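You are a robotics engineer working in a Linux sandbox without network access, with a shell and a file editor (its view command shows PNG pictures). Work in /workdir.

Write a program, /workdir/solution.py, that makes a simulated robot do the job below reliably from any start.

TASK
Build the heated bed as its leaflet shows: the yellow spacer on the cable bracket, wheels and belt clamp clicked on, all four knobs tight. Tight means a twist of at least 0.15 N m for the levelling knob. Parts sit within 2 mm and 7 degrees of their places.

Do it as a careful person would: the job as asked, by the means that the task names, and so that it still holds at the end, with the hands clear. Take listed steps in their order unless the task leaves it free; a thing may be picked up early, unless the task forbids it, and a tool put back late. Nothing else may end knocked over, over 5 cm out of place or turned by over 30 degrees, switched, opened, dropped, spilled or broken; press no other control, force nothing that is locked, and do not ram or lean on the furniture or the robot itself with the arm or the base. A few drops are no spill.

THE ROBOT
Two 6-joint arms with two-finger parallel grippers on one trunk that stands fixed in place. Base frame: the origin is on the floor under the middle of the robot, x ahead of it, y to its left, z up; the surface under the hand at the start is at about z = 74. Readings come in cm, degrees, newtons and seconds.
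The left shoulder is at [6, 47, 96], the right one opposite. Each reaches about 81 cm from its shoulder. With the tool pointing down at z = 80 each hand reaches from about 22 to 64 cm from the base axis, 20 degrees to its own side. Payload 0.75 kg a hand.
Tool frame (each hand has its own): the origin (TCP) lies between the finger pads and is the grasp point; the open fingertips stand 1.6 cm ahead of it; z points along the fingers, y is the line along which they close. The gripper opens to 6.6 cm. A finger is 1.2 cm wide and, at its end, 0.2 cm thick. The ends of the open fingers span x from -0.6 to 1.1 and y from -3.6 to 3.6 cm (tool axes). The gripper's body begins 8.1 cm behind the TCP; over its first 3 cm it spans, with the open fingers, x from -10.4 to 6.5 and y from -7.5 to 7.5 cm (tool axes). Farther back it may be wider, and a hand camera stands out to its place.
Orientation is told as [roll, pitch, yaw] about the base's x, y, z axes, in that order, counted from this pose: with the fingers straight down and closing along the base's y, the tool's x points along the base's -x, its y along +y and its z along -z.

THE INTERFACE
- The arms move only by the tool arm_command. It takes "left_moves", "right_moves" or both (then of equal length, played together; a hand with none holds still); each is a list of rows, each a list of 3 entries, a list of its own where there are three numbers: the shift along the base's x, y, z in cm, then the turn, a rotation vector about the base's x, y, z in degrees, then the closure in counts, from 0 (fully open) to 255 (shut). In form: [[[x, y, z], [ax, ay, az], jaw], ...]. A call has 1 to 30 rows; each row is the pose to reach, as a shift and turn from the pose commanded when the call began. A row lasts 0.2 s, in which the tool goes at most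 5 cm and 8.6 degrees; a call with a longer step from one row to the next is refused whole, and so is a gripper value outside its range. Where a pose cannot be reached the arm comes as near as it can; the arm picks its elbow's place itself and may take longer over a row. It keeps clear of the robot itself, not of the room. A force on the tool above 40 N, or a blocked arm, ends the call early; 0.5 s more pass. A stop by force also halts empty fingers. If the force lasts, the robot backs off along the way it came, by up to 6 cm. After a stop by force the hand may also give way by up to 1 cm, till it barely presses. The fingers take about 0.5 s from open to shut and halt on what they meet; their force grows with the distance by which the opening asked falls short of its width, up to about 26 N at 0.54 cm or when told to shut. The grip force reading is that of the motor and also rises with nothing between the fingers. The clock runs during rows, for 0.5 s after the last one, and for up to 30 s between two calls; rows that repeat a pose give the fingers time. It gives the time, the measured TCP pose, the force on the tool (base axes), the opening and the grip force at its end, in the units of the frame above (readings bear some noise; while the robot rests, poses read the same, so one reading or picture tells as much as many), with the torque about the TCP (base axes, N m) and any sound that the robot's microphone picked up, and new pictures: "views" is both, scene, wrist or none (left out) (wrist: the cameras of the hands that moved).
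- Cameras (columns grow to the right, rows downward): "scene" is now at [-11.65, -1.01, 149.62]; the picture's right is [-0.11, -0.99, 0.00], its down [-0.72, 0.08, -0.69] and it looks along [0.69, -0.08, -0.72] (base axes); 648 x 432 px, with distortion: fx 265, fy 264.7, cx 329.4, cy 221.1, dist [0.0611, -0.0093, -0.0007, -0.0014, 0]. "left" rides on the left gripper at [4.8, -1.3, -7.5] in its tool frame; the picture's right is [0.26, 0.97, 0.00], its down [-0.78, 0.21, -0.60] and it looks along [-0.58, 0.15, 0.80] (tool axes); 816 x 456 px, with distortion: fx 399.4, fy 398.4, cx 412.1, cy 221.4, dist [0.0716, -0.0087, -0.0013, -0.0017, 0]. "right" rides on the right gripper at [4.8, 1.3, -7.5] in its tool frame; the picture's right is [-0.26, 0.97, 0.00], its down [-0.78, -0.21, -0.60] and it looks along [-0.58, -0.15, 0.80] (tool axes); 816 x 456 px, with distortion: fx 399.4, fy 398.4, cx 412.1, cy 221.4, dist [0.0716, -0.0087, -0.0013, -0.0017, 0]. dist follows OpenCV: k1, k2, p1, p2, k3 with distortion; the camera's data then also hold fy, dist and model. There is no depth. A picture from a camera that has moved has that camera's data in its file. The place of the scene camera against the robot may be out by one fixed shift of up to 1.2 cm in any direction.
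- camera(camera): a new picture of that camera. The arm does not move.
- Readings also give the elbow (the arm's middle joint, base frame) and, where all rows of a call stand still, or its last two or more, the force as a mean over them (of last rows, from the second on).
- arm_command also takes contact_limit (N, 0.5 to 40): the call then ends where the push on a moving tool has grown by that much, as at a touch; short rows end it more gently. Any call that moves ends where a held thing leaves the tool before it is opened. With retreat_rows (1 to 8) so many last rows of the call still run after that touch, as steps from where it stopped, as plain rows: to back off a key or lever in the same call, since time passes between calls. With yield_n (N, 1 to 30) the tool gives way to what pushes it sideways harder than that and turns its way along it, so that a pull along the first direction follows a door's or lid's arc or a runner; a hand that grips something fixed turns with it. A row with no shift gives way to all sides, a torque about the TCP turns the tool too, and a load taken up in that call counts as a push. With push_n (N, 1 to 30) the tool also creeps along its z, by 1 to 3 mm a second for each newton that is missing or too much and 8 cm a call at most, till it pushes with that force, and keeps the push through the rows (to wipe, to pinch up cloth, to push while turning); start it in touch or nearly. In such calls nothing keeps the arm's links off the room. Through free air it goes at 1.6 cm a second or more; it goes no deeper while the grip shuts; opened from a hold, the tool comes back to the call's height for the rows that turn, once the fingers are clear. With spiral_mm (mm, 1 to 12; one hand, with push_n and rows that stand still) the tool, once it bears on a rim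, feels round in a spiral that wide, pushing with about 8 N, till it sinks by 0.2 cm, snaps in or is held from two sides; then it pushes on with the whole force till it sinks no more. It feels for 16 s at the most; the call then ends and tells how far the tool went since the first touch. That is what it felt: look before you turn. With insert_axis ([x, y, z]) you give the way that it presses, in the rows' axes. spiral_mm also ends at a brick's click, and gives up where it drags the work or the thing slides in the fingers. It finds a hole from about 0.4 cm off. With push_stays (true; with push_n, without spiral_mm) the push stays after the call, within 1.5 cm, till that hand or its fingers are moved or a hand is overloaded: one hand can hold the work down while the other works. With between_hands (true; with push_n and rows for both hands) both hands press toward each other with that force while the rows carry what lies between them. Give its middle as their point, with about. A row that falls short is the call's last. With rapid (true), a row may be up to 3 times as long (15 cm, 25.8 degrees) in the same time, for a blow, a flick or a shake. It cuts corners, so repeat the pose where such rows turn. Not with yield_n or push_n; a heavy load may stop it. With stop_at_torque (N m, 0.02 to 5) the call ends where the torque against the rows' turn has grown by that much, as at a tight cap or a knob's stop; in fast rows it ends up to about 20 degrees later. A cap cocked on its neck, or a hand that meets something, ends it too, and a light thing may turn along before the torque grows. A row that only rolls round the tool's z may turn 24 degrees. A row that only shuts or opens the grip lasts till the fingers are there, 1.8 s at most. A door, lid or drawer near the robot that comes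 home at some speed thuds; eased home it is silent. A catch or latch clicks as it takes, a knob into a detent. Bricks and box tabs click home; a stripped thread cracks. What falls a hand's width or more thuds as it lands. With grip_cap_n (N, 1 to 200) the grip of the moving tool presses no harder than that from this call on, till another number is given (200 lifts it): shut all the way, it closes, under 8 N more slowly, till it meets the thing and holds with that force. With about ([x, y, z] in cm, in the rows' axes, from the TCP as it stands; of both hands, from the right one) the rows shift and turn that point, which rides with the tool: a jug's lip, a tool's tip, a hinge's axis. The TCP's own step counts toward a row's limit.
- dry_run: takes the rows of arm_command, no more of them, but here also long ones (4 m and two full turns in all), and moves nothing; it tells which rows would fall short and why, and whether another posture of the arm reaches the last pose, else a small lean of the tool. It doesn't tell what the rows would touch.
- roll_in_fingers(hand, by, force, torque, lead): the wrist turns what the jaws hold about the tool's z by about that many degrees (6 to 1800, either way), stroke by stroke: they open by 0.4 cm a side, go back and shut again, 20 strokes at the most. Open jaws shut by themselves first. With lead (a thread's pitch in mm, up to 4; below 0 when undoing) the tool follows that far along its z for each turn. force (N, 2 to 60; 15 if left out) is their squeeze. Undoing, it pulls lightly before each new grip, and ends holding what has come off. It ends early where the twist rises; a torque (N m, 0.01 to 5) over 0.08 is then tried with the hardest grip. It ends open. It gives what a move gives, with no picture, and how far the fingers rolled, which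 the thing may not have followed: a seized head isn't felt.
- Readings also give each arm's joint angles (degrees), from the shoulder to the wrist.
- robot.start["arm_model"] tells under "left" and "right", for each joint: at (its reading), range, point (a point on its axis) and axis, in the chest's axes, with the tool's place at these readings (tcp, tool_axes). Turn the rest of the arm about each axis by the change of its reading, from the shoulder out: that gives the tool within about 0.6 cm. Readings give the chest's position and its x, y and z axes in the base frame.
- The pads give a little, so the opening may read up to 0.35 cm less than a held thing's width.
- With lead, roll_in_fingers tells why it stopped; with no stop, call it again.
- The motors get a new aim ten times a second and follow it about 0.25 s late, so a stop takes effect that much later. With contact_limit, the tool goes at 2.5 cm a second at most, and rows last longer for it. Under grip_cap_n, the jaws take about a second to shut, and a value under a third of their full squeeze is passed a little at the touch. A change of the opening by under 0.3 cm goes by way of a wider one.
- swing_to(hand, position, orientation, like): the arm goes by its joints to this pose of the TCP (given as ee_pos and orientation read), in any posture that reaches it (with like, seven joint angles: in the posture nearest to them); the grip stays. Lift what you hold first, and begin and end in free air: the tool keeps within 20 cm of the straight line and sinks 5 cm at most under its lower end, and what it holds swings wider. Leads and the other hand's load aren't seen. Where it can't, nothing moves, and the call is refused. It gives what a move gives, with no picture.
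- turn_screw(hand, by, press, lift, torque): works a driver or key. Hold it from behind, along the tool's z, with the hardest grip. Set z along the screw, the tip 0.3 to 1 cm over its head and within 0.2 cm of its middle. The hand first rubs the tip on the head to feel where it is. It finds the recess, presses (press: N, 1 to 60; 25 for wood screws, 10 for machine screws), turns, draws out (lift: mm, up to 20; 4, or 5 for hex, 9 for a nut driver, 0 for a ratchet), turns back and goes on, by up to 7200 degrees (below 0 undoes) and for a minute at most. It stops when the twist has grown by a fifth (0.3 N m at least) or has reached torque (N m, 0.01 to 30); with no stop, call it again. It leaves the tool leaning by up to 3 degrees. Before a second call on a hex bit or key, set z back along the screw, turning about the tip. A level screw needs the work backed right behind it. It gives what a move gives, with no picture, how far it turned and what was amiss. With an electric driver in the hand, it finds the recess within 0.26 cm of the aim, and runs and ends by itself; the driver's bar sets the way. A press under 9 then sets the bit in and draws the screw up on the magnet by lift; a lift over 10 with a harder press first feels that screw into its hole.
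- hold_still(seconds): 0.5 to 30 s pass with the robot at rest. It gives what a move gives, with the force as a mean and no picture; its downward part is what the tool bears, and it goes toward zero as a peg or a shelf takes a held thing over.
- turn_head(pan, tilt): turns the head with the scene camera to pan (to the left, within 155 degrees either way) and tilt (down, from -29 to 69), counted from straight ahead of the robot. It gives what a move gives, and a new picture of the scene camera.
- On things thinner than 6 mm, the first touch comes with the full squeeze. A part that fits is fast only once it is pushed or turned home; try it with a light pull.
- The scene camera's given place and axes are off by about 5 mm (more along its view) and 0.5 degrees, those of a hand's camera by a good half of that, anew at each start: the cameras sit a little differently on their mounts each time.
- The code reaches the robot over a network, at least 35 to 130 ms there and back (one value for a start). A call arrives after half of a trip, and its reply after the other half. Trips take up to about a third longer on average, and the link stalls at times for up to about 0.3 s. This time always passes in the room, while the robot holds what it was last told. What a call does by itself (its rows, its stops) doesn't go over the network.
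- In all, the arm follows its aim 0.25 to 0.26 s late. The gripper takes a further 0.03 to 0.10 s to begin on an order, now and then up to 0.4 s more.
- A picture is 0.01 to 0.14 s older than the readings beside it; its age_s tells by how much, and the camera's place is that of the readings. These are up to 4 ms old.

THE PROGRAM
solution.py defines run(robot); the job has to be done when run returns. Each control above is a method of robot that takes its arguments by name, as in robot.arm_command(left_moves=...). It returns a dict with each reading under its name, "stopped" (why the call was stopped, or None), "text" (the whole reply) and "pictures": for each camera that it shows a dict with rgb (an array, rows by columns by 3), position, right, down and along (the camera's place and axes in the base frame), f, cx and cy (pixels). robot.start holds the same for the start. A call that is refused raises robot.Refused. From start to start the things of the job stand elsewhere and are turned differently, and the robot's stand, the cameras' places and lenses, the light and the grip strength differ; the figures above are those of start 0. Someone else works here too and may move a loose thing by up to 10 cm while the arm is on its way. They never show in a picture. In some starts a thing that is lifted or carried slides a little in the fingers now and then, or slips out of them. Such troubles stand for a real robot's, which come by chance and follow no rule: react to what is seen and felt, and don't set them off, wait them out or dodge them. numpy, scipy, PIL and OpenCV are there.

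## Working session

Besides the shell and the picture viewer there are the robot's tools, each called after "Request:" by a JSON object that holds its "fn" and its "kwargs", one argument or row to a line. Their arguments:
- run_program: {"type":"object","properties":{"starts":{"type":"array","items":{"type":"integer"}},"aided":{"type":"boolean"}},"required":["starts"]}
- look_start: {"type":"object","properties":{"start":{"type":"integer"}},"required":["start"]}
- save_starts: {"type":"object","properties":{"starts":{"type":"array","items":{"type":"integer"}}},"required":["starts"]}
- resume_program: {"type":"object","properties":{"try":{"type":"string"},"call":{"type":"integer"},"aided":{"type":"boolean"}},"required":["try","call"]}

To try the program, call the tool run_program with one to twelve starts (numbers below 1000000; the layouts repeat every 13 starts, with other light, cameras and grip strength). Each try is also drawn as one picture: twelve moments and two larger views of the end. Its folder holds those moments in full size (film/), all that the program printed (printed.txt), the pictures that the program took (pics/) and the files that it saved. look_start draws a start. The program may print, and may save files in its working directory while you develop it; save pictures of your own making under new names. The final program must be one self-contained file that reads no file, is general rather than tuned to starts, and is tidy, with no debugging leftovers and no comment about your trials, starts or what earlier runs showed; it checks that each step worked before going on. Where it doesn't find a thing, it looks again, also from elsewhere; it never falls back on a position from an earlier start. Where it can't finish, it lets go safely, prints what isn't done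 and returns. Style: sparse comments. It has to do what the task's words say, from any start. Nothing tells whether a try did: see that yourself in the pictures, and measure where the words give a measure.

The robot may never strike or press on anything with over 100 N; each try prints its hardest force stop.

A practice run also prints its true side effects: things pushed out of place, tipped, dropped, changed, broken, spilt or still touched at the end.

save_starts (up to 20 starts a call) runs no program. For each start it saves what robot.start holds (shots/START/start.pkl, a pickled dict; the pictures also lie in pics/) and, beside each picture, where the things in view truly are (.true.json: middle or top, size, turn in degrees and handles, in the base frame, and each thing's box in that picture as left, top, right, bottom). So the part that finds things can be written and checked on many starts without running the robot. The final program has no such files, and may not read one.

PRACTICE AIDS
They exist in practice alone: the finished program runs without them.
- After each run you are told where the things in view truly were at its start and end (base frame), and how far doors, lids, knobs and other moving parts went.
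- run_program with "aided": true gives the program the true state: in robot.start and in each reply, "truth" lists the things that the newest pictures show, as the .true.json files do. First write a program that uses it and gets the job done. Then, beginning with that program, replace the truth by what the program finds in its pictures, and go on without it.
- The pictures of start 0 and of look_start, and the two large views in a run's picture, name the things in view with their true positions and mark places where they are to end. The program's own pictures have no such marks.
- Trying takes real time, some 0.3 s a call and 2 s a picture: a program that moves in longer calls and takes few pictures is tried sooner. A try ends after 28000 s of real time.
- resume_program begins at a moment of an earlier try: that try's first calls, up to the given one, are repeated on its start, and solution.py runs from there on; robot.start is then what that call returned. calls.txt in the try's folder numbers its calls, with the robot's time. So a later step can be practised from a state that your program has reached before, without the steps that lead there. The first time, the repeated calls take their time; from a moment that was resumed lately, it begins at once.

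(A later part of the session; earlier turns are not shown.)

```bash
cd /workdir && cat src/s5_arm.py
```

```text
# ---------------------------------------------------------------- arms

class Trouble(Exception):
    pass


class Link:
    """The robot and its latest readings."""

    def __init__(self, robot):
        self.robot, self.reply = robot, robot.start

    def call(self, name, **arguments):
        try:
            reply = getattr(self.robot, name)(**arguments)
        except self.robot.Refused as refusal:
            raise Trouble(f"{name} was refused: {refusal}") from None
        self.reply = {**self.reply, "stopped": None, **reply}
        return reply


class Arm:
    """Works in true poses: the calibration links them to the motors' readings, the lag model to the commands."""

    FRICTION = np.array([0.25, 0.62, 0.45, 0.15, 0.15, 0.33])
    LOWEST = np.array([-170, -100, 20, -120, 8, -168])
    HIGHEST = np.array([170, 66, 172, 120, 122, 168])

    def __init__(self, link, name):
        self.link, self.name, self.side = link, name, 1 if name == "right" else -1
        self.stated_mount = inv(self.reading()) @ stated_pose(link.robot.start["pictures"][name])
        self.calibrate(np.zeros(15))
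        self.doubt = 0.5
        self.load = None
        self.way = np.ones(6)
        self.learnt = np.zeros((2, 6))
        self.aim = forward(self.side, self.motors() - self.sag(self.motors()))
        self.jaw = 0

    def calibrate(self, values):
        self.calibration = values
        self.offsets, self.base = values[:6], pose(values[12:15])
        self.mount = nudged(self.stated_mount, values[6:12])

    def read(self, key):
        return np.array(self.link.reply[f"{self.name}_{key}"], float)

    def reading(self):
        R = Rotation.from_euler("xyz", self.read("orientation"), degrees=True).as_matrix()
        return pose(self.read("ee_pos"), R @ TOOL_DOWN)

    def motors(self):
        return joints(self.side, self.reading())

    def tool_at(self, q):
        return self.base @ forward(self.side, q + self.offsets)

    @property
    def tool(self):
        return self.tool_at(self.motors())

    @property
    def width(self):
        return float(self.read("width"))

    def solve(self, T):
        q = joints(self.side, inv(self.base) @ T) - self.offsets
        q[5] = wrap(q[5])
        return q

    def reaches(self, T, limit=REACH):
        q = self.solve(T)
        return (stretch(self.side, inv(self.base) @ T) < limit
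                and bool(np.all((q > self.LOWEST) & (q < self.HIGHEST))))

    def posed(self, point, roll=0.0, lean=0.0):
        """Tool at the point, leaning away from the shoulder, rolled from where the camera is on the near side."""
        return pose(point, rot_z(heading(point - shoulder(self.side))) @ rot_y(-lean) @ rot_z(roll) @ TOOL_DOWN)

    def sag(self, q):
        T, points, axes = chain(self.side, q)
        weights = np.where(np.arange(6)[:, None] < 3, points[3], T[:3, 3])
        levers = (axes * np.cross(weights - points, -UP)).sum(axis=1)
        return levers * [0, 0.021, 0.025, 0.05, 0.02, 0]

    def lag(self, q, way):
        """How far the joints stay from their command while they slide this way."""
        return self.sag(q) - self.FRICTION * way + self.learnt[(way > 0).astype(int), np.arange(6)]

    def rows(self, commands):
        """Joint commands as poses that are no further apart than a row may go."""
        last, poses = joints(self.side, self.aim), []
        for q in commands:
            step = difference(forward(self.side, q), forward(self.side, last))
            count = int(max(norm(step[:3]) / 4.3, norm(step[3:]) / 7.8)) + 1
            poses += [forward(self.side, last + (q - last) * (k + 1) / count) for k in range(count)]
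            last = q
        return poses

    def relative(self, poses):
        steps = [difference(T, self.aim) for T in poses]
        return [[step[:3].tolist(), step[3:].tolist(), int(self.jaw)] for step in steps]

    def send(self, commands, **options):
        """Plays joint commands; returns why the arm stopped early, if it did."""
        poses = self.rows(commands)
        for k in range(0, len(poses), 21):
            part = poses[k:k + 21]
            reply = self.link.call("arm_command", **{f"{self.name}_moves": self.relative(part)}, **options)
            self.aim = part[-1]
            if reply["stopped"]:
                self.forget_aim()
                return reply["stopped"]
        return None

    def forget_aim(self):
        q = self.motors()
        self.aim = forward(self.side, q - self.sag(q))

    def line(self, start, end, step):
        """Joint poses on a straight line; the wrist rolls evenly."""
        A, B = self.tool_at(start), self.tool_at(end)
        count = int(max(norm(B[:3, 3] - A[:3, 3]) / step, np.abs(end - start)[3:].max() / 7.0)) + 1
        path = []
        for s in np.arange(1, count + 1) / count:
            axis = unit(A[:3, 2] * (1 - s) + B[:3, 2] * s)
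            q = self.solve(pose(A[:3, 3] * (1 - s) + B[:3, 3] * s, onto(A[:3, 2], axis) @ A[:3, :3]))
            q[5] = start[5] * (1 - s) + end[5] * s
            path.append(q)
        return path

    def plan(self, targets, step):
        """Commands that take the tool through the targets, and the way each joint slides last."""
        last, way = self.motors(), self.way.copy()
        turned, commands = last.copy(), []
        for target in targets:
            end = self.solve(target)
            for q in self.line(last, end, step):
                way = np.where((q - turned) * way < -0.12, -way, way)
                turned = np.where((q - turned) * way > 0, q, turned)
                commands.append(q - self.lag(q, way))
            last = end
        return commands, way

    def move(self, *targets, step=3.5, rest=1, **options):
        commands, way = self.plan(targets, step)
        before = self.motors()
        stopped = self.send(commands + commands[-1:] * rest, **options)
        self.way = way
        if not stopped:
            error = self.motors() - self.solve(targets[-1])
            slid = np.abs(self.motors() - before) > 2.0
            self.learnt[(way > 0).astype(int), np.arange(6)] += 0.3 * np.clip(error, -0.5, 0.5) * slid
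        return stopped

    def land(self, T, rise, sink=0.0, trim=0.0, shaken=1):
        """Comes down on T by the shoulder and the wrist's pitch alone, so that friction holds the other joints.

        The shaken ones among those are first slid into place from one side.
        """
        q = self.solve(T)
        self.way = np.array([1.0, 1, 1, 1, -1, 1])
        swinging = np.array([0, 1, 0, 0, -1, 0])
        swing = swinging * np.degrees(1 / norm(chain(self.side, q)[1][3, :2] - shoulder(self.side)[:2]))
        end = q + trim - self.lag(q, self.way)
        top = end - rise * swing - 2 * self.FRICTION * swinging
        shake = 1.4 * shaken * (swinging == 0)
        before = [top, top - shake, top - shake, top - shake / 2, top] if shake.any() else [top, top]
        stroke = [end - z * swing for z in np.linspace(rise, -sink, int((rise + sink) / 0.5) + 2)[1:]]
        return self.send(before + stroke + stroke[-1:])

    def correction(self, T, point, tolerance):
        """How many tolerances a point of the tool is off, and the change of the fewest joints that mends that."""
        _, points, axes = chain(self.side, self.motors() + self.offsets)
        miss = difference(self.tool @ pose(point), T @ pose(point)) / tolerance
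        rates = np.c_[np.radians(np.cross(axes, apply(self.tool, point) - points)), axes].T / tolerance[:, None]
        for used in ([1, 4], [1, 3, 4], [1, 4, 5], [1, 3, 4, 5], [0, 1, 4, 5], [0, 1, 3, 4, 5], list(range(6))):
            change = np.zeros(6)
            change[used] = np.linalg.lstsq(rates[:, used], -miss, rcond=None)[0]
            if norm(miss + rates @ change) < 0.6:
                break
        return norm(miss), change

    def settle(self, T, rise, point, tolerance, tries=5, trim=None):
        """Lands on T until the point is within the tolerance; returns the joints' trim."""
        shaken, trim = np.full(6, trim is None), np.zeros(6) if trim is None else trim
        for attempt in range(tries):
            if attempt or shaken.any():
                self.land(T, rise, trim=trim, shaken=shaken)
            miss, change = self.correction(T, point, np.asarray(tolerance))
            say('   land', difference(self.tool @ pose(point), T @ pose(point)), round(miss, 1), change)
            if miss < 1 or attempt == tries - 1:
                break
            shaken, trim = change != 0, trim + 0.75 * change
        return trim

    def set_jaw(self, width):
        self.jaw = int(round(255 * np.clip(1 - width / OPEN, 0, 1)))

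    def grip(self, width, **options):
        self.set_jaw(width)
        self.link.call("arm_command", **{f"{self.name}_moves": self.relative([self.aim] * 3)}, **options)

    def allowed(self, T):
        """Whether the arm can come down to T without meeting the robot itself."""
        path = [shifted(T, max(2.0, CRUISE - T[2, 3]) * UP), T]
        commands = self.line(self.motors(), self.solve(path[0]), 12.0)[1::3] + [self.solve(P) for P in path]
        poses = [forward(self.side, q - self.sag(q)) for q in commands]
        return "fall short" not in self.link.call("dry_run", **{f"{self.name}_moves": self.relative(poses)})["text"]

    def travel(self, T):
        """Goes to T over everything that lies on the table."""
        ends = [self.tool, T]
        if norm((ends[0] - T)[:2, 3]) < 1.0 and norm(difference(*ends)[3:]) < 10:
            return self.move(T)
        return self.move(*[shifted(P, (CRUISE - P[2, 3]) * UP) for P in ends if P[2, 3] < CRUISE], T)

    def look(self):
        picture = self.link.call("camera", camera=self.name)["pictures"][self.name]
        return View(picture, self.tool @ self.mount, [(finger_shape(self.width), self.tool, self.doubt)])

    def viewing(self, point, distance, roll=0.0, lean=0.0, above=0.15):
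        """A reachable tool pose from which the camera sees the point ahead of the fingers."""
        sight = self.mount[:3, 3] + distance * unit(self.mount[:3, 2] - above * self.mount[:3, 1])
        for more in range(0, 60, 3):
            T = self.posed(np.asarray(point, float), roll, lean + more)
            T = shifted(T, -T[:3, :3] @ sight)
            if self.reaches(T):
                return T
        return None
```

```bash
cd /workdir && cat src/s7_world.py src/s8_job.py
```

```text
# ---------------------------------------------------------------- the table

CELL, MAP_CORNER, MAP_SIZE = 0.2, np.array([10.0, -65.0]), (400, 650)


def cells(points):
    index = np.rint((np.asarray(points)[..., :2] - MAP_CORNER) / CELL).astype(np.int32)
    return np.clip(index, 0, np.array(MAP_SIZE, np.int32) - 1)


def on_map(layer, points):
    index = cells(points)
    return layer[index[..., 0], index[..., 1]]


def grown(layer, margin):
    size = 2 * int(round(margin / CELL)) + 1
    return cv2.dilate(layer, cv2.getStructuringElement(cv2.MORPH_ELLIPSE, (size, size)))


def relief(things):
    """The height of the things over each cell of the table, 0 where there is none."""
    heights = np.zeros(MAP_SIZE, np.float32)
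    solids = [apply(thing.T, corners) for thing in things for corners in thing.shape.corners]
    for corners in sorted(solids, key=lambda c: c[:, 2].max()):
        cv2.fillConvexPoly(heights, cv2.convexHull(cells(corners)[:, ::-1].copy()), float(corners[:, 2].max()))
    return heights


class Thing:
    def __init__(self, kind, T, shape=None):
        self.kind, self.T, self.shape = kind, T, shape or kind.shape

    @property
    def middle(self):
        return apply(self.T, self.kind.middle)


class Room:
    """Tells how well a gripper fits between the things."""

    MARGINS = (0.2, 0.5, 1.0)

    def __init__(self, things):
        heights = relief(things)
        self.layers = [grown(heights, margin) for margin in self.MARGINS]

    def space(self, points):
        """0 where the points would hit something, up to 3 where they stay well clear."""
        return sum(bool(np.all(points[:, 2] > on_map(layer, points) + 0.08)) for layer in self.layers)


class Seat:
    """A part's place on the bed, and how far above it the part first meets its peg."""

    def __init__(self, name, kind, T, entry):
        self.name, self.kind, self.T, self.entry = name, kind, T, entry
        self.filled = False

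    def turns(self):
        period = self.kind.period or 15
        return [self.T @ flat(0, 0, 0, yaw) for yaw in range(0, 360, period)]


def leaflet_steps():
    deck = PLATE_TOP + TALL_SPACER.height

    def on_screw(name, kind, k, z):
        return Seat(name, kind, flat(*SCREWS[k], z), SCREW_TOP - z)

    return [
        [on_screw("the bracket", BRACKET, 0, PLATE_TOP)],
        [on_screw("the yellow spacer", SHORT_SPACER, 0, deck - SHORT_SPACER.height)]
        + [on_screw(f"orange spacer {k}", TALL_SPACER, k, PLATE_TOP) for k in (1, 2, 3)],
        [Seat("the carriage", CARRIAGE, flat(0, 0, deck), SCREW_TOP - deck)],
        [Seat(f"wheel {k + 1}", WHEEL, flat(*STUDS[k], deck + STUD_SHOULDER), STUD_TOP - STUD_SHOULDER)
         for k in range(4)],
        [Seat("the belt clamp", CLAMP, flat(0, 0, deck + CARRIAGE_TOP), PIN_TOP - CARRIAGE_TOP)],
        [on_screw(f"knob {k + 1}", KNOB, k, deck + CARRIAGE_TOP) for k in range(4)],
    ]


# ---------------------------------------------------------------- handling

class Handler:
    """Knows where the things are, and takes them from place to place."""

    def __init__(self, robot):
        self.link = Link(robot)
        self.arms = Arm(self.link, "left"), Arm(self.link, "right")
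        self.bed, self.loose = None, []
        self.bare = np.ones(MAP_SIZE, np.uint8)
        self.active = None

    def things(self, *left_out):
        return [thing for thing in [self.bed, *self.loose] if thing not in left_out]

    def screens(self, thing):
        return [(other.shape, other.T, 0.1) for other in self.things(thing)
                if other is self.bed or thing is self.bed or norm(other.middle - thing.middle) < other.kind.radius + 9]

    def park(self, arm):
        arm.travel(arm.posed(np.array([32.0, -40.0 * arm.side, 96.0])))

    def use(self, arm):
        if self.active not in (None, arm):
            self.park(self.active)
        self.active = arm

    # ------------------------------------------------------------ looking

    def refit(self, view, thing, radius, angle, tilt=0.4, rise=0.1):
        """The thing's pose in the view, given that it is within about the radius and the angle of where it was."""
        others, T = self.screens(thing), thing.T
        distance = norm(view.eye - T[:3, 3]) if thing.kind in KINDS else view.eye[2] - T[2, 3]
        blur = float(np.clip(round(radius * 40 / distance), 1.5, 4))
        if radius > 0.2:
            middle = pose(thing.kind.middle if thing.kind else (0, 0, 0))
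            step = min(8.0, 3 * blur * distance / 400 / np.radians(norm(np.vstack(thing.shape.corners), axis=1).max()))
            turns = np.arange(-int(angle / step), int(angle / step) + 1) * step
            starts = [T @ middle @ flat(0, 0, 0, a) @ inv(middle) for a in turns]
            found = sweep(view, thing.shape, starts, grid(radius, max(radius / 20, 0.04)), blur, others)
            T = found[0][1] if found else T
        prior = belief([radius, radius, rise], [tilt, tilt, max(angle, 0.3)])
        return fit(view, thing.shape, T, prior, None, (2.5 * blur + 2, 4, 3, 2, 2), others)

    def track_bed(self, view, radius, angle):
        found = self.refit(view, self.bed, radius, angle, tilt=0.25)
        say('  bed', difference(found.T, self.bed.T), round(found.match, 2), found.count)
        if found.match < 0.4 or found.count < 40:
            return None
        self.bed.T = flat(*found.T[:2, 3], TABLE, yaw_of(found.T))
        return found.T

    def track(self, view, thing, radius, angle):
        tilted = thing.kind is CARRIAGE
        angle = min(angle, thing.kind.period / 2)
        found = self.refit(view, thing, radius, angle, tilt=3 if tilted else 0.5, rise=0.5 if tilted else 0.12)
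        say('  track', thing.kind.name, difference(found.T, thing.T), round(found.match, 2), found.count)
        if found.match < 0.5 or found.count < 25:
            return False
        thing.T = found.T
        return True

    def track_load(self, arm, view, radius=0.3):
        """Updates how the load sits in the fingers."""
        thing, axes = arm.load, arm.tool[:3, :3]
        view.screens = [(shape, T, -0.03) for shape, T, _ in view.screens]
        middle = pose(thing.kind.grip)
        guess = arm.tool @ arm.held
        found = sweep(view, thing.shape, [guess], grid(radius, 0.04, axes.T[:2]), 1.5)
        prior = belief([0.3, 0.15, 0.3], [2, 4, 5 if thing.kind is KNOB else 1.5], axes)
        lever = np.eye(6)
        lever[:3, 3:] = np.radians(np.cross(np.eye(3), guess[:3, :3] @ middle[:3, 3]).T)
        found = fit(view, thing.shape, found[0][1] if found else guess, lever.T @ prior @ lever, guess, (6, 4, 3, 2, 2))
        view.screens = [(shape, T, arm.doubt) for shape, T, _ in view.screens]
        say('  load', difference(inv(arm.tool) @ found.T, arm.held), round(found.match, 2), found.count)
        if found.match < 0.4:
            return False
        arm.held, thing.T = inv(arm.tool) @ found.T, found.T
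        return True

    # ------------------------------------------------------------ choosing grips

    @staticmethod
    def opening(kind):
        return min(OPEN, kind.width + 1.8)

    def rate(self, arm, tool, points, room):
        """The cost of a tool pose, or None where it is out of reach or hits something."""
        if not (arm.reaches(tool) and arm.reaches(shifted(tool, 6 * UP), REACH + 0.6)):
            return None
        points = apply(tool, points)
        space = room.space(points) if points[-600:, 2].min() > TABLE + 1 else 0
        q = arm.solve(tool)
        strain = max(0.0, stretch(arm.side, tool) - 57.5)
        return (3 - space) ** 2 * 5 + abs(q[5]) / 25 + abs(q[3]) / 10 + 2 * strain if space else None

    def grips(self, arm, thing, leans, room, skews=(0,)):
        """The possible ways to take the thing, as (cost, tool pose in its frame)."""
        kind = thing.kind
        points = gripper_points(kind.width, self.opening(kind))
        for lean, facing, skew in itertools.product(leans, kind.headings, skews):
            hold = kind.hold(facing + skew, lean)
            cost = self.rate(arm, thing.T @ hold, points, room)
            if cost is not None:
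                yield cost + abs(lean) + abs(skew) / 2, hold

    def ends(self, arm, kind, hold, places, room):
        """The places that suit this grip, best first, as (cost, place)."""
        points = gripper_points(kind.width, kind.width + 1.0)
        rated = [(self.rate(arm, place @ hold, points, room), place) for place in places]
        return sorted([item for item in rated if item[0] is not None], key=lambda item: item[0])

    def cleared(self, arm, tool):
        return tool[0, 3] > 38 or arm.allowed(tool)

    def direct(self, thing, seat, check=True):
        """The cheapest way to bring the thing to its seat in one grip, as (cost, arm, hold), or None."""
        room, best = Room(self.things(thing)), None
        places = [self.bed.T @ T for T in seat.turns()]
        leans = range(-thing.kind.lean, thing.kind.lean + 1, 5)
        options = sorted([(cost, arm.side, k, arm, hold) for arm in self.arms
                          for k, (cost, hold) in enumerate(self.grips(arm, thing, leans, room))])
        hopeless = set()
        for cost, side, _, arm, hold in options:
            if best and cost >= best[0]:
                break
            if thing.kind.period <= 30 and (side, round(hold[2, 2], 3)) in hopeless:
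                continue
            ends = self.ends(arm, thing.kind, hold, places, room)
            if not ends:
                hopeless.add((side, round(hold[2, 2], 3)))
            elif (not best or cost + ends[0][0] < best[0]) and (not check or self.cleared(arm, thing.T @ hold)):
                best = cost + ends[0][0], arm, hold
        return best

    # ------------------------------------------------------------ taking and leaving

    def pick(self, arm, thing, hold):
        kind = thing.kind
        self.use(arm)
        arm.set_jaw(OPEN)
        expected = thing.T
        for back, radius, angle in ((9.0, 2.0, 25), (4.5, 0.5, 5))[kind is not CARRIAGE:]:
            above = thing.T @ hold @ pose((0, 0, -back))
            arm.travel(shifted(above, max(0.0, 0.9 * back - (above - thing.T @ hold)[2, 3]) * UP))
            if not self.track(arm.look(), thing, max(radius, 1.2), max(angle, 15)):
                raise Trouble(f"the {kind.name} is not where it was seen")
        if not kind.period:
            thing.T = flat(*thing.T[:3, 3], yaw_of(expected))
        tool = thing.T @ hold
        arm.set_jaw(self.opening(kind))
        tip = np.array([kind.pinch, 0, FINGERTIP])
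        arm.settle(tool, kind.height + 0.5, tip, [0.2, 0.2, 0.15, 2, 2, 2])
        arm.grip(0)
        say('  gripped', arm.width, 'tips', apply(arm.tool, tip) - apply(thing.T, kind.grip))
        if abs(arm.width + 0.12 - kind.width) > 0.45:
            raise Trouble(f"the fingers missed the {kind.name}")
        held = inv(arm.tool) @ thing.T
        held[1, 3] -= apply(held, kind.grip)[1]
        arm.load, arm.held = thing, held
        arm.move(shifted(arm.tool, 3 * UP), step=1.0, rest=0)

    def release(self, arm):
        kind = arm.load.kind
        arm.load.T, arm.load = arm.tool @ arm.held, None
        arm.grip(kind.width + 1.0)
        arm.move(shifted(arm.tool, (kind.height + 1.0) * UP), step=1.0, rest=0)

    def put(self, arm, place):
        thing = arm.load
        tool = place @ inv(arm.held)
        arm.travel(shifted(tool, 3 * UP))
        arm.move(shifted(tool, -0.1 * UP), step=0.6)
        for _ in range(3):
            gap = (arm.tool - tool)[2, 3]
            say('  put gap', gap)
            if gap < 0.12:
                break
            arm.send([joints(arm.side, shifted(arm.aim, -(gap + 0.1) * UP))] * 2)
        self.release(arm)
        thing.T = flat(*thing.T[:2, 3], place[2, 3], yaw_of(thing.T))

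    def mate(self, arm, seat):
        """Brings the load over its peg and down until it has entered."""
        thing, kind = arm.load, seat.kind
        room = Room(self.things(thing))
        ends = self.ends(arm, kind, inv(arm.held), [self.bed.T @ T for T in seat.turns()], room)
        place = next((place for _, place in ends if self.cleared(arm, place @ inv(arm.held))), None)
        if place is None:
            raise Trouble(f"{seat.name} cannot be reached with this grip")
        home = inv(self.bed.T) @ place

        def tool_at(bed, height):
            return shifted(bed @ home, height * UP) @ inv(arm.held)

        arm.travel(tool_at(self.bed.T, seat.entry + 2.5))
        view = arm.look()
        self.track_load(arm, view, 0.5)
        bed = self.track_bed(view, 0.8, 3)
        yaw = {CARRIAGE: 0.25, BRACKET: 1.0, CLAMP: 1.5}.get(kind, 5.0)
        tolerance = [0.08, 0.08, 0.25, 1.5, 1.5, yaw]
        trim, aimed = None, None
        for attempt in range(6):
            bed = self.bed.T if bed is None else bed
            hover = tool_at(bed, seat.entry + 0.4)
            aimed = hover if aimed is None else aimed
            trim = None if trim is None else trim + arm.solve(aimed) - arm.solve(hover)
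            trim, aimed = arm.settle(hover, 1.5, arm.held[:3, 3], tolerance, trim=trim), hover
            if attempt % 2 == 0:
                view = arm.look()
                self.track_load(arm, view, 0.15)
                bed = self.track_bed(view, 0.15, 0.5)
                continue
            arm.land(hover, 1.5, 0.4 + min(seat.entry, 0.9), trim, 0)
            off = difference(arm.tool @ arm.held, bed @ home)
            say('  peck', off, arm.read('force'))
            if off[2] < seat.entry - 0.4:
                return bed @ home
            arm.land(hover, 1.5, 0, trim, 0)
        raise Trouble(f"{seat.name} would not go on")
```

```bash
cd /workdir/dev && cat build.sh harness.py e4.py h2.py e8.py e9.py dv.py show.py lay.py
```

```text
#!/bin/bash
cd /workdir; cat src/s*.py dev/harness.py $(for f in "$@"; do echo dev/$f.py; done) > solution.py; python3 -m py_compile solution.py


# ---- dev harness
import pickle,time,json
np.set_printoptions(suppress=True,precision=2,linewidth=200)
LOG=[]
def say(*a): print(f'[{len(LOG)}]',*a,file=open('out.txt','a'))
class Logged:
    def __init__(s,robot): s.r=robot;s.start=robot.start;s.Refused=robot.Refused
    def __getattr__(s,name):
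        def f(**kw):
            r=getattr(s.r,name)(**kw)
            LOG.append(dict(name=name,kw=kw,r={k:v for k,v in r.items() if k!='pictures'},pics={c:{k:v for k,v in p.items() if k!='rgb'} for c,p in r.get('pictures',{}).items()}))
            for c,p in r.get('pictures',{}).items(): cv2.imwrite(f'p{len(LOG)-1:03d}_{c}.png',p['rgb'][:,:,::-1])
            return r
        return f
_look=Arm.look
def _look2(self):
    v=_look(self);LOG[-1].update(camera=v.camera,tool=self.tool,calibration=self.calibration.copy(),mount=self.mount);return v
Arm.look=_look2
def save(): pickle.dump(LOG,open('log.pkl','wb'))
def extra(reply):
    return ' | '.join(l for l in reply['text'].split('\n') if not l.startswith(('left_','right_','chest','head pan','t:','left joints','right joints')))
def truth_of(link,name): return [t for t in link.reply.get('truth',[]) if name in t['name']]
def state(arm,tag,T=None):
    say(tag,'t',arm.link.reply['t'],'tool',arm.tool[:3,3],'' if T is None else f'err {difference(arm.tool,T)}','F',arm.read('force'),'T',arm.read('wrist_torque'),'w',arm.width,extra(arm.link.reply))
def run(robot):
    try: main(Logged(robot))
    finally: save()
_fit=fit;_VIEWS={}
def fit(view,shape,T,prior,mean=None,spans=(6,3,2,2),others=()):
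    f=_fit(view,shape,T,prior,mean,spans,others)
    if hasattr(view,'n'): LOG[view.n].setdefault('fits',[]).append((f.T,f.match,f.count)+tuple(a.astype(np.float32) for a in edges_in(view,shape,f.T,others)[2:4]))
    return f
def _look3(self):
    v=_look2(self);v.n=len(LOG)-1;return v
Arm.look=_look3
def park(arm):
    T=arm.tool;arm.move(shifted(T,[0,0,max(0,90-T[2,3])]),arm.posed(np.array([32,-38.*arm.side,98])))
def calib(link,arms,plate):
    sights=[]
    for arm in arms:
        for k,(roll,lean,dist) in enumerate([(0,0,32),(0,-18,24),(0,20,22),(-75,0,28),(-150,15,24),(75,0,28),(150,15,24)]):
            T=arm.viewing(plate[:3,3],dist,roll,lean)
            if T is None or T[2,3]<83: say('skip',k);continue
            st=arm.move(T);v=arm.look();f=fit_plate(v,plate,6 if k<2 else 2)
            if f.match>.3:
                sights.append(sight_of(arm,v,f));plate,e=solve_calibration(arms,sights,plate)
            say(arm.name,k,st,round(f.match,2),f.count,difference(f.T,plate),'e',e[-1].round(1))
        arm.doubt=.12;say(arm.calibration);park(arm)
    say('plate',plate[:3,3],yaw_of(plate),e.round(1))
    return plate
def restore(robot,run):
    link=Link(robot);plate,ds=pickle.load(open(f'/workdir/runs/{run}/state.pkl','rb'));arms=[]
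    for d in ds:
        a=Arm.__new__(Arm);a.__dict__.update(d);a.link=link;arms.append(a)
    return link,arms[0],arms[1],plate
def land(arm,T,lift=1.5,bias=None,wiggle=(1,0,1,1,0,1),depth=0,**opt):
    bias=np.zeros(6) if bias is None else bias
    q=arm.solve(T);top=arm.solve(shifted(T,lift*UP));way=np.array([1,1,1,1,np.sign(q[4]-top[4]),1.])
    w=1.4*np.array(wiggle);end=arm.solve(shifted(T,-depth*UP))
    pts=[top-w,top-w,top-w/2,top]+[top+(end-top)*s for s in np.linspace(0,1,int((lift+depth)/.5)+1)[1:]]
    cmds=[p-arm.lag(p,way)-bias for p in pts]
    for c in cmds[:4]: c[[1,4]]-=2*arm.FRICTION[[1,4]]*way[[1,4]]
    arm.way=way;return arm.send(cmds+cmds[-1:],**opt)
def settle(arm,T,tol=.1,tries=4,lift=1.5):
    bias=np.zeros(6);w=(1,0,1,1,0,1)
    for k in range(tries):
        land(arm,T,lift,bias,w);e=arm.motors()-arm.solve(T);d=difference(arm.tool,T);say('  land',d,'q',e)
        if norm(d[:2])<tol and abs(d[2])<1.5*tol: break
        w=np.array([1,0,1,1,0,1])*(np.abs(e)>[.05,0,.15,.12,0,.3]);bias+=.8*e*np.maximum(w,[0,1,0,0,1,0])
    return bias
def locate(arm,shape,T,radius=1.0,yaws=(0,)):
    v=arm.look();T=sweep(v,shape,[nudged(T,[0,0,0,0,0,a]) for a in yaws],grid(radius,.05),1.5)[0][1]
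    return fit(v,shape,T,belief([.5,.5,.1],[.3,.3,5]),spans=(4,3,2,2))
def in_hand(arm,shape,held):
    v=arm.look();T=arm.tool@held;ax=arm.tool[:3,:3]
    T=sweep(v,shape,[T],grid(.5,.04,ax.T[:2]),1.5)[0][1]
    f=fit(v,shape,T,belief([.3,.3,.3],[2,3,3],ax),spans=(4,3,2,2));return v,f
NAMES=dict(bracket=BRACKET,short=SHORT_SPACER,tall=TALL_SPACER,carriage=CARRIAGE,wheel=WHEEL,clamp=CLAMP,knob=KNOB)
def from_truth(job,truth,shift):
    for t in truth:
        for n,k in NAMES.items():
            if n in t['name'] and 'rest' not in t['name']:
                T=flat(*(np.array(t['centre'][:2])+shift),74,t['yaw'])@pose(-k.middle*[1,1,0])
                if k is CARRIAGE: T[2,3]=t['centre'][2]-1.05
                job.loose.append(Thing(k,T))
class Pk(pickle.Pickler):
    def persistent_id(s,o):
        if isinstance(o,Link): return 'link'
        if isinstance(o,Kind): return 'k%d'%KINDS.index(o)
        if isinstance(o,type) and globals().get(o.__name__) is o and o.__module__==Kind.__module__: return 'c'+o.__name__
def checkpoint(job,tag=''):
    import copyreg
    n=BASE+len(LOG);Pk(open(f'ck{n}.pkl','wb')).dump(flatten(job));say('CHECK',n,tag,'t',job.link.reply['t'])
def flatten(o,memo=None):
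    memo={} if memo is None else memo
    if isinstance(o,(Link,Kind)): return o
    if type(o).__module__==Kind.__module__ and hasattr(o,'__dict__'):
        if id(o) not in memo:
            memo[id(o)]=d={'__cls__':type(o).__name__};d.update({k:flatten(v,memo) for k,v in o.__dict__.items()})
        return memo[id(o)]
    if isinstance(o,(list,tuple)): return type(o)(flatten(v,memo) for v in o)
    if isinstance(o,dict): return {k:flatten(v,memo) for k,v in o.items()}
    return o
def inflate(o,memo):
    if isinstance(o,dict) and '__cls__' in o:
        if id(o) not in memo:
            c=globals()[o['__cls__']];memo[id(o)]=x=c.__new__(c);x.__dict__.update({k:inflate(v,memo) for k,v in o.items() if k!='__cls__'})
        return memo[id(o)]
    if isinstance(o,(list,tuple)): return type(o)(inflate(v,memo) for v in o)
    if isinstance(o,dict): return {k:inflate(v,memo) for k,v in o.items()}
    return o
BASE=0
def resume(robot,run,n):
    global BASE
    import glob
    BASE=n;link=Link(robot);u=pickle.Unpickler(open(glob.glob(f'/workdir/runs/{run}*')[0]+f'/ck{n}.pkl','rb'))
    u.persistent_load=lambda p:link if p=='link' else KINDS[int(p[1:])]
    return inflate(u.load(),{})
def slide(job,arm,seat,place):
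    thing=arm.load;tool=place@inv(arm.held)
    arm.move(shifted(tool,-.3*UP),step=.5);say('  slid',difference(arm.tool@arm.held,place),arm.read('force'))
    job.release(arm);arm.set_jaw(OPEN);arm.move(shifted(tool,5*UP));v=arm.look()
    thing.T=place;job.track_bed(v,.5,2);thing.T=job.bed.T@inv(job.bed.T)@place;job.track(v,thing,.3,3)
    say(' seat',seat.name,difference(inv(job.bed.T)@thing.T,seat.T))
    job.loose.remove(thing);rel=inv(job.bed.T)@place;job.bed.shape=job.bed.shape.joined(thing.shape,min(seat.turns(),key=lambda T:norm(difference(T,rel))));seat.filled=True
def main(robot):
    link,L,R,plate=restore(robot,'009_start0')
    global BASE;BASE=36
    job=Handler.__new__(Handler);job.link=link;job.arms=(L,R);L.load=R.load=None;job.bed=Thing(None,plate,PLATE);job.loose=[];job.active=None
    from_truth(job,json.load(open('/workdir/shots/0/pics/000_scene.true.json'))['things'],[.45,-.05]);job.steps=leaflet_steps()
    for seat in sum(job.steps[:2],[]):
        plans=[(job.direct(t,seat),t) for t in job.loose if t.kind is seat.kind];plans=[p for p in plans if p[0]]
        if not plans: say('no plan',seat.name);continue
        (cost,arm,hold),thing=min(plans,key=lambda p:p[0][0]);say(seat.name,arm.name,cost,thing.T[:3,3],arm.solve(thing.T@hold))
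        job.pick(arm,thing,hold);place=job.mate(arm,seat);slide(job,arm,seat,place);checkpoint(job,seat.name)
def main(robot):
    link,L,R,plate=restore(robot,'009_start0');R.load=None;rng=np.random.default_rng(1)
    def raw(*shifts):
        link.call('arm_command',right_moves=[[list(map(float,s)),[0,0,0],0] for s in shifts]);R.aim=shifted(R.aim,shifts[-1])
    for p in ([45,-4,81.],[41,-9,81.]):
        T=R.posed(np.array(p));u=unit((T[:3,3]-shoulder(1))*[1,1,0]);w=np.cross(UP,u);R.travel(T);R.land(T,1.5)
        for prof in ([1.5,1.5,1,.5],[2.5,2.5,1.7,.85],[2.5,2.5,1.25],[3,3,1.5],[3,3],[3,3,3,2,1],[2.5,2.5,2.5,1.5,.5],[2.5,2.5,2.5,2,1.5,1,.5],[4,4,4,2.6,1.3]):
            E=[]
            for k in range(8):
                d=rng.normal(size=3)*[.05,.05,.1];raw(*[d+h*UP for h in prof+[0,0]]);e=R.reading()[:3,3]-R.aim[:3,3];E.append([e@u,e@w,e[2]])
            say(prof,'mean',np.mean(E,0),'std mm',10*np.std(E,0))
"dev helpers: loads src/*.py into this namespace"
import glob,pickle,json,sys,os,time
for _f in sorted(glob.glob('/workdir/src/s*.py')): exec(compile(open(_f).read(),_f,'exec'))
from mont import mont
np.set_printoptions(suppress=True,precision=3,linewidth=180)
def rpy2R(a): return Rotation.from_euler('xyz',a,degrees=True).as_matrix()@TOOL_DOWN
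def pics_of(run):
    run=run if run.startswith('/') else glob.glob(f'/workdir/runs/{run}*')[0]
    out=[];last={}
    for i,e in enumerate(pickle.load(open(run+'/log.pkl','rb'))):
        last={**last,**e['r']};e['r']=last
        for c,p in e['pics'].items():
            f=f'{run}/p{i:03d}_{c}.png'
            if not os.path.exists(f): continue
            d=dict(i=i,cam=c,file=f,meta=p,r=e['r'],e=e)
            if c!='scene' and c+'_ee_pos' in e['r']:
                d['side']=1 if c=='right' else -1;d['tool']=pose(e['r'][c+'_ee_pos'],rpy2R(e['r'][c+'_orientation']));d['width']=e['r'][c+'_width']
            out.append(d)
    return out
def picture(d): return dict(d['meta'],rgb=cv2.imread(d['file'])[:,:,::-1].copy())
def truth(start):
    seen={}
    for c in ['scene','left','right']:
        for t in json.load(open(f'/workdir/shots/{start}/pics/000_{c}.true.json'))['things']: seen[(t['name'],tuple(t['centre']))]=t
    return list(seen.values())
def draw(view,items,zoom=1,crop=None,gamma=0.7,flip=True,others=(),label=''):
    im=(255*view.rgb[:,:,::-1]**gamma).astype(np.uint8)
    E=[edges_in(view,s,T,others) for s,T in items]
    x0=y0=0
    if crop is not None:
        if isinstance(crop,int):
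            c=np.vstack([e[2] for e in E]) if sum(len(e[2]) for e in E) else np.array([[400,200]]);c=(c.min(0)+c.max(0))/2;crop=(int(c[0]-crop/2),int(c[1]-crop/2),crop,crop)
        x0,y0,w,h=crop;im=cv2.copyMakeBorder(im,600,600,600,600,cv2.BORDER_CONSTANT)[y0+600:y0+600+h,x0+600:x0+600+w]
    im=cv2.resize(im,None,fx=zoom,fy=zoom,interpolation=cv2.INTER_CUBIC)
    for e,col in zip(E,itertools.cycle([(0,255,0),(255,0,255),(0,255,255),(255,255,0)])):
        for p,n in zip(e[2],e[3]):
            q=(p-[x0,y0]+.5)*zoom-.5;t=n[::-1]*[1,-1]*1.5
            cv2.line(im,tuple(np.rint((q-t)*16).astype(int)),tuple(np.rint((q+t)*16).astype(int)),col,1,cv2.LINE_AA,4)
    im=im[::-1,::-1].copy() if flip else im
    if label: cv2.putText(im,label,(3,14),0,0.45,(0,255,255),1,cv2.LINE_AA)
    return im

def lview(d):
    "view of a picture logged with its calibrated camera"
    e=d['e']
    return View(picture(d),e['camera'],[(finger_shape(d.get('width',6.6)),e['tool'],0.12)] if 'tool' in e else [])
def crop(v,p,half=60,zoom=4,gamma=0.7,flip=True):
    c=v.project(np.array(p,float));return draw(v,[],zoom,(int(c[0]-half),int(c[1]-half),2*half,2*half),gamma,flip)
def sheet(ims,cols,name='/workdir/pics/a.png'):
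    h=max(i.shape[0] for i in ims);w=max(i.shape[1] for i in ims);rows=-(-len(ims)//cols);S=np.zeros((rows*h,cols*w,3),np.uint8)
    for k,i in enumerate(ims): S[k//cols*h:k//cols*h+i.shape[0],k%cols*w:k%cols*w+i.shape[1]]=i
    cv2.imwrite(name,S);print('wrote',name,S.shape)
def mask_of(v,z=30):
    u,w=np.meshgrid(np.arange(v.size[0]),np.arange(v.size[1]));p=np.c_[(np.c_[u.ravel(),w.ravel()]-v.K[:2,2])/v.K[[0,1],[0,1]],np.ones(u.size)]*z
    return v.shows(apply(v.camera,p)).reshape(u.shape)
def outline(im,m,col=(0,0,255),flip=True):
    m=m[::-1,::-1] if flip else m
    cv2.drawContours(im,cv2.findContours(np.ascontiguousarray(m).astype(np.uint8),cv2.RETR_LIST,cv2.CHAIN_APPROX_NONE)[0],-1,col,1);return im
def shown(d,zoom=1,box=None,gamma=.7,last=4):
    "a logged picture with the fits that were made in it"
    v=View(picture(d));im=(255*v.rgb[:,:,::-1]**gamma).astype(np.uint8);x0=y0=0
    if box: x0,y0,w,h=box;x0,y0=816-x0-w,456-y0-h;im=im[y0:y0+h,x0:x0+w]
    im=cv2.resize(im,None,fx=zoom,fy=zoom,interpolation=cv2.INTER_CUBIC if zoom>1 else cv2.INTER_AREA);F=d['e'].get('fits',[])[-last:]
    for f,col in zip(F,itertools.cycle([(0,255,0),(255,0,255),(0,255,255),(255,255,0)])):
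        for p,n in zip(f[3],f[4]):
            q=(p-[x0,y0]+.5)*zoom-.5;t=n[::-1]*[1,-1]*1.5
            cv2.line(im,tuple(np.rint((q-t)*16).astype(int)),tuple(np.rint((q+t)*16).astype(int)),col,1,cv2.LINE_AA,4)
    if d['cam']!='scene': im=im[::-1,::-1].copy()
    cv2.putText(im,f"{d['i']+1} {d['cam'][0]} "+' '.join(f'{f[1]:.2f}/{f[2]}' for f in F),(3,14),0,0.45,(0,255,255),1,cv2.LINE_AA);return im
"show.py run cols zoom [x,y,w,h] n n n   (n = number printed by say just after the look)"
from dv import *
a=sys.argv[1:];P={d['i']+1:d for d in pics_of(a[0])};box=None
if ',' in a[3]: box=tuple(map(int,a.pop(3).split(',')))
sheet([shown(P[min(P,key=lambda k:abs(k-int(n)))],float(a[2]),box) for n in a[3:]],int(a[1]))
from dv import *
col={'short':(0,220,220),'tall':(0,140,255),'wheel':(0,0,0),'knob':(0,0,220),'clamp':(0,160,0),'bracket':(255,80,0),'plate':(0,0,0),'carriage':(140,140,140),'rest':(90,160,200)}
def kind_of(t):
    k=[k for k in col if k in t['name']];return 'rest' if 'rest' in t['name'] else (k[0] if k else None)
def layout(things,label=''):
    s=4.4;im=np.full((int(66*s),int(100*s),3),255,np.uint8);px=lambda q:np.rint(np.c_[(52-np.atleast_2d(q)[:,1])*s,(82-np.atleast_2d(q)[:,0])*s]).astype(np.int32)
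    for sd in (1,-1):
        for r,c in ((59,(200,200,200)),(69,(200,200,255))): cv2.circle(im,tuple(px(shoulder(sd))[0]),int(r*s),c,1,cv2.LINE_AA)
    for t in things:
        k=kind_of(t);c=np.array(t['centre']);T=flat(*c,t['yaw']);sx,sy=t['size'][0]/2,t['size'][1]/2
        if k=='carriage':
            for i in (1,-1): cv2.polylines(im,[px(apply(T,[[8.5,8.5*i,0],[-8.5,-8.5*i,0]]))],0,col[k],7,cv2.LINE_AA)
            cv2.polylines(im,[px(apply(T,[[0,3,0],[0,-3,0]]))],0,(255,255,0),2,cv2.LINE_AA)
        elif k in('short','tall','wheel','knob'): cv2.circle(im,tuple(px(c)[0]),int(sx*s+.5),col[k],-1,cv2.LINE_AA)
        else:
            cv2.polylines(im,[px(apply(T,np.c_[rectangle(-sx,sx,-sy,sy),np.zeros(4)]))],1,col.get(k,(255,0,255)),1,cv2.LINE_AA)
            if k=='plate':
                for j,q in enumerate(px(apply(T,np.c_[SCREWS,np.zeros(4)]))): cv2.circle(im,tuple(q),3 if j==0 else 1,(255,0,0),-1)
            if k=='bracket': cv2.polylines(im,[px(apply(T,[[1.2,.3,0],[1.2,2.9,0]]))],0,col[k],5)
    cv2.putText(im,label,(3,14),0,.5,(0,0,0),1);cv2.rectangle(im,(0,0),im.shape[1::-1],(0,0,0));return im
if __name__=='__main__':
    sheet([layout(truth(S),str(S)) for S in range(13)],4)
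    print({t['name'] for S in range(13) for t in truth(S)})
```

```bash
cd /workdir && ls runs; cat runs/013_start0/out.txt | head -60; ls shots; ls shots/0 shots/0/pics; cat shots/0/pics/*scene*.true.json | head -c 3500
```

```text
002_start0
003_start0
004_start0
005_start0
005_start1
005_start5
005_start9
006_start1
007_start1
007_start5
008_start2
009_start0
010_start0
011_start0
012_start0
013_start0
[10] [1.5, 1.5, 1, 0.5] mean [-0.44 -0.28 -1.13] std mm [0.47 0.22 0.98]
[18] [2.5, 2.5, 1.7, 0.85] mean [-0.46 -0.1  -1.19] std mm [0.43 1.3  1.34]
[26] [2.5, 2.5, 1.25] mean [-0.44  0.03 -1.09] std mm [0.86 0.43 1.75]
[34] [3, 3, 1.5] mean [-0.39  0.02 -0.91] std mm [0.3  0.55 1.02]
[42] [3, 3] mean [-0.42  0.12 -0.92] std mm [0.43 0.56 0.74]
[50] [3, 3, 3, 2, 1] mean [-0.42  0.17 -0.88] std mm [0.53 0.67 0.51]
[58] [2.5, 2.5, 2.5, 1.5, 0.5] mean [-0.49  0.15 -0.94] std mm [0.49 0.63 0.53]
[66] [2.5, 2.5, 2.5, 2, 1.5, 1, 0.5] mean [-0.47 -0.03 -0.93] std mm [0.11 0.51 0.44]
[74] [4, 4, 4, 2.6, 1.3] mean [-0.46  0.16 -0.87] std mm [0.42 0.87 0.53]
[84] [1.5, 1.5, 1, 0.5] mean [-0.48 -0.19 -0.85] std mm [0.3  0.57 0.67]
[92] [2.5, 2.5, 1.7, 0.85] mean [-0.4  -0.11 -0.71] std mm [0.23 0.59 0.28]
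[100] [2.5, 2.5, 1.25] mean [-0.46  0.1  -0.72] std mm [0.2  0.58 0.49]
[108] [3, 3, 1.5] mean [-0.47  0.08 -0.73] std mm [0.49 0.33 0.31]
[116] [3, 3] mean [-0.49  0.09 -0.72] std mm [0.76 0.41 0.53]
[124] [3, 3, 3, 2, 1] mean [-0.45 -0.   -0.73] std mm [0.34 0.52 0.39]
[132] [2.5, 2.5, 2.5, 1.5, 0.5] mean [-0.47 -0.09 -0.75] std mm [0.31 0.52 0.43]
[140] [2.5, 2.5, 2.5, 2, 1.5, 1, 0.5] mean [-0.44 -0.07 -0.74] std mm [0.22 0.36 0.31]
[148] [4, 4, 4, 2.6, 1.3] mean [-0.41  0.01 -0.71] std mm [0.44 0.39 0.34]
0
1
10
11
12
2
3
4
5
6
7
8
9
shots/0:
pics
start.pkl

shots/0/pics:
000_left.json
000_left.png
000_left.true.json
000_right.json
000_right.png
000_right.true.json
000_scene.json
000_scene.png
000_scene.true.json
{"time_s": 0.0, "things": [{"name": "heated bed plate", "centre": [36.0, 4.5, 75.8], "size": [23.5, 23.5, 3.6], "yaw": -91.0, "tilt": 0, "foot_top_z": [74.0, 77.6], "box": [259, 243, 338, 312]}, {"name": "cable bracket", "centre": [53.1, 14.9, 74.7], "size": [5.0, 5.8, 1.4], "yaw": -87.0, "tilt": 0, "foot_top_z": [74.0, 75.4], "box": [263, 228, 276, 244]}, {"name": "short bed spacer", "centre": [57.4, 9.3, 74.7], "size": [1.6, 1.6, 1.5], "yaw": -109.0, "tilt": 0, "foot_top_z": [74.0, 75.5], "box": [283, 223, 288, 229]}, {"name": "tall bed spacer", "centre": [60.5, -21.3, 74.9], "size": [1.6, 1.6, 1.8], "yaw": -31.0, "tilt": 0, "foot_top_z": [74.0, 75.8], "box": [360, 212, 364, 217]}, {"name": "tall bed spacer", "centre": [52.4, 4.3, 74.9], "size": [1.6, 1.6, 1.8], "yaw": 23.0, "tilt": 0, "foot_top_z": [74.0, 75.8], "box": [296, 231, 301, 238]}, {"name": "tall bed spacer", "centre": [47.5, -18.6, 74.9], "size": [1.6, 1.6, 1.8], "yaw": -135.0, "tilt": 0, "foot_top_z": [74.0, 75.8], "box": [359, 237, 364, 243]}, {"name": "bed carriage", "centre": [44.9, 32.7, 76.2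], "size": [19.4, 19.4, 2.1], "yaw": -95.0, "tilt": 6, "foot_top_z": [74.0, 78.4], "box": [176, 234, 249, 285]}, {"name": "rail wheel", "centre": [43.4, -12.3, 74.5], "size": [2.4, 2.2, 1.0], "yaw": -124.0, "tilt": 0, "foot_top_z": [74.0, 75.0], "box": [343, 248, 349, 254]}, {"name": "rail wheel", "centre": [34.3, -12.8, 74.5], "size": [2.4, 2.2, 1.0], "yaw": 86.0, "tilt": 0, "foot_top_z": [74.0, 75.0], "box": [348, 269, 355, 276]}, {"name": "rail wheel", "centre": [49.9, -24.7, 74.5], "size": [2.4, 2.2, 1.0], "yaw": -108.0, "tilt": 0, "foot_top_z": [74.0, 75.0], "box": [373, 232, 380, 238]}, {"name": "rail wheel", "centre": [43.2, -26.3, 74.5], "size": [2.4, 2.2, 1.0], "yaw": -156.0, "tilt": 0, "foot_top_z": [74.0, 75.0], "box": [381, 246, 389, 252]}, {"name": "belt clamp", "centre": [54.5, -28.5, 74.7], "size": [1.4, 3.6, 1.4], "yaw": -38.0, "tilt": 0, "foot_top_z": [74.0, 75.4], "box": [378, 220, 389, 228]}, {"name": "levelling knob", "centre": [26.0, -23.7, 74.7], "size": [4.7, 4.7, 1.4], "yaw": -173.0, "tilt": 0, "foot_top_z": [74.0, 75.4], "box": [383, 285, 399, 300]}, {"name": "levelling knob", "centre": [24.5, -33.2, 74.7], "size": [4.7, 4.7, 1.4], "yaw": 155.0, "tilt": 0, "foot_top_z": [74.0, 75.4], "box": [414, 287, 431, 302]}, {"name": "levelling knob", "centre": [60.3, -7.2, 74.7], "size": [4.7, 4.7, 1.4], "yaw": 77.0, "tilt": 0, "foot_top_z": [74.0, 75.4], "box": [322, 212, 333, 223]}, {"name": "levelling knob", "centre": [37.8, -37.1, 74.7], "size": [4.7, 4.7, 1.4], "yaw": -100.0, "tilt": 0, "foot_top_z": [74.0, 75.4], "box": [412, 251, 428, 265]}]}
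```

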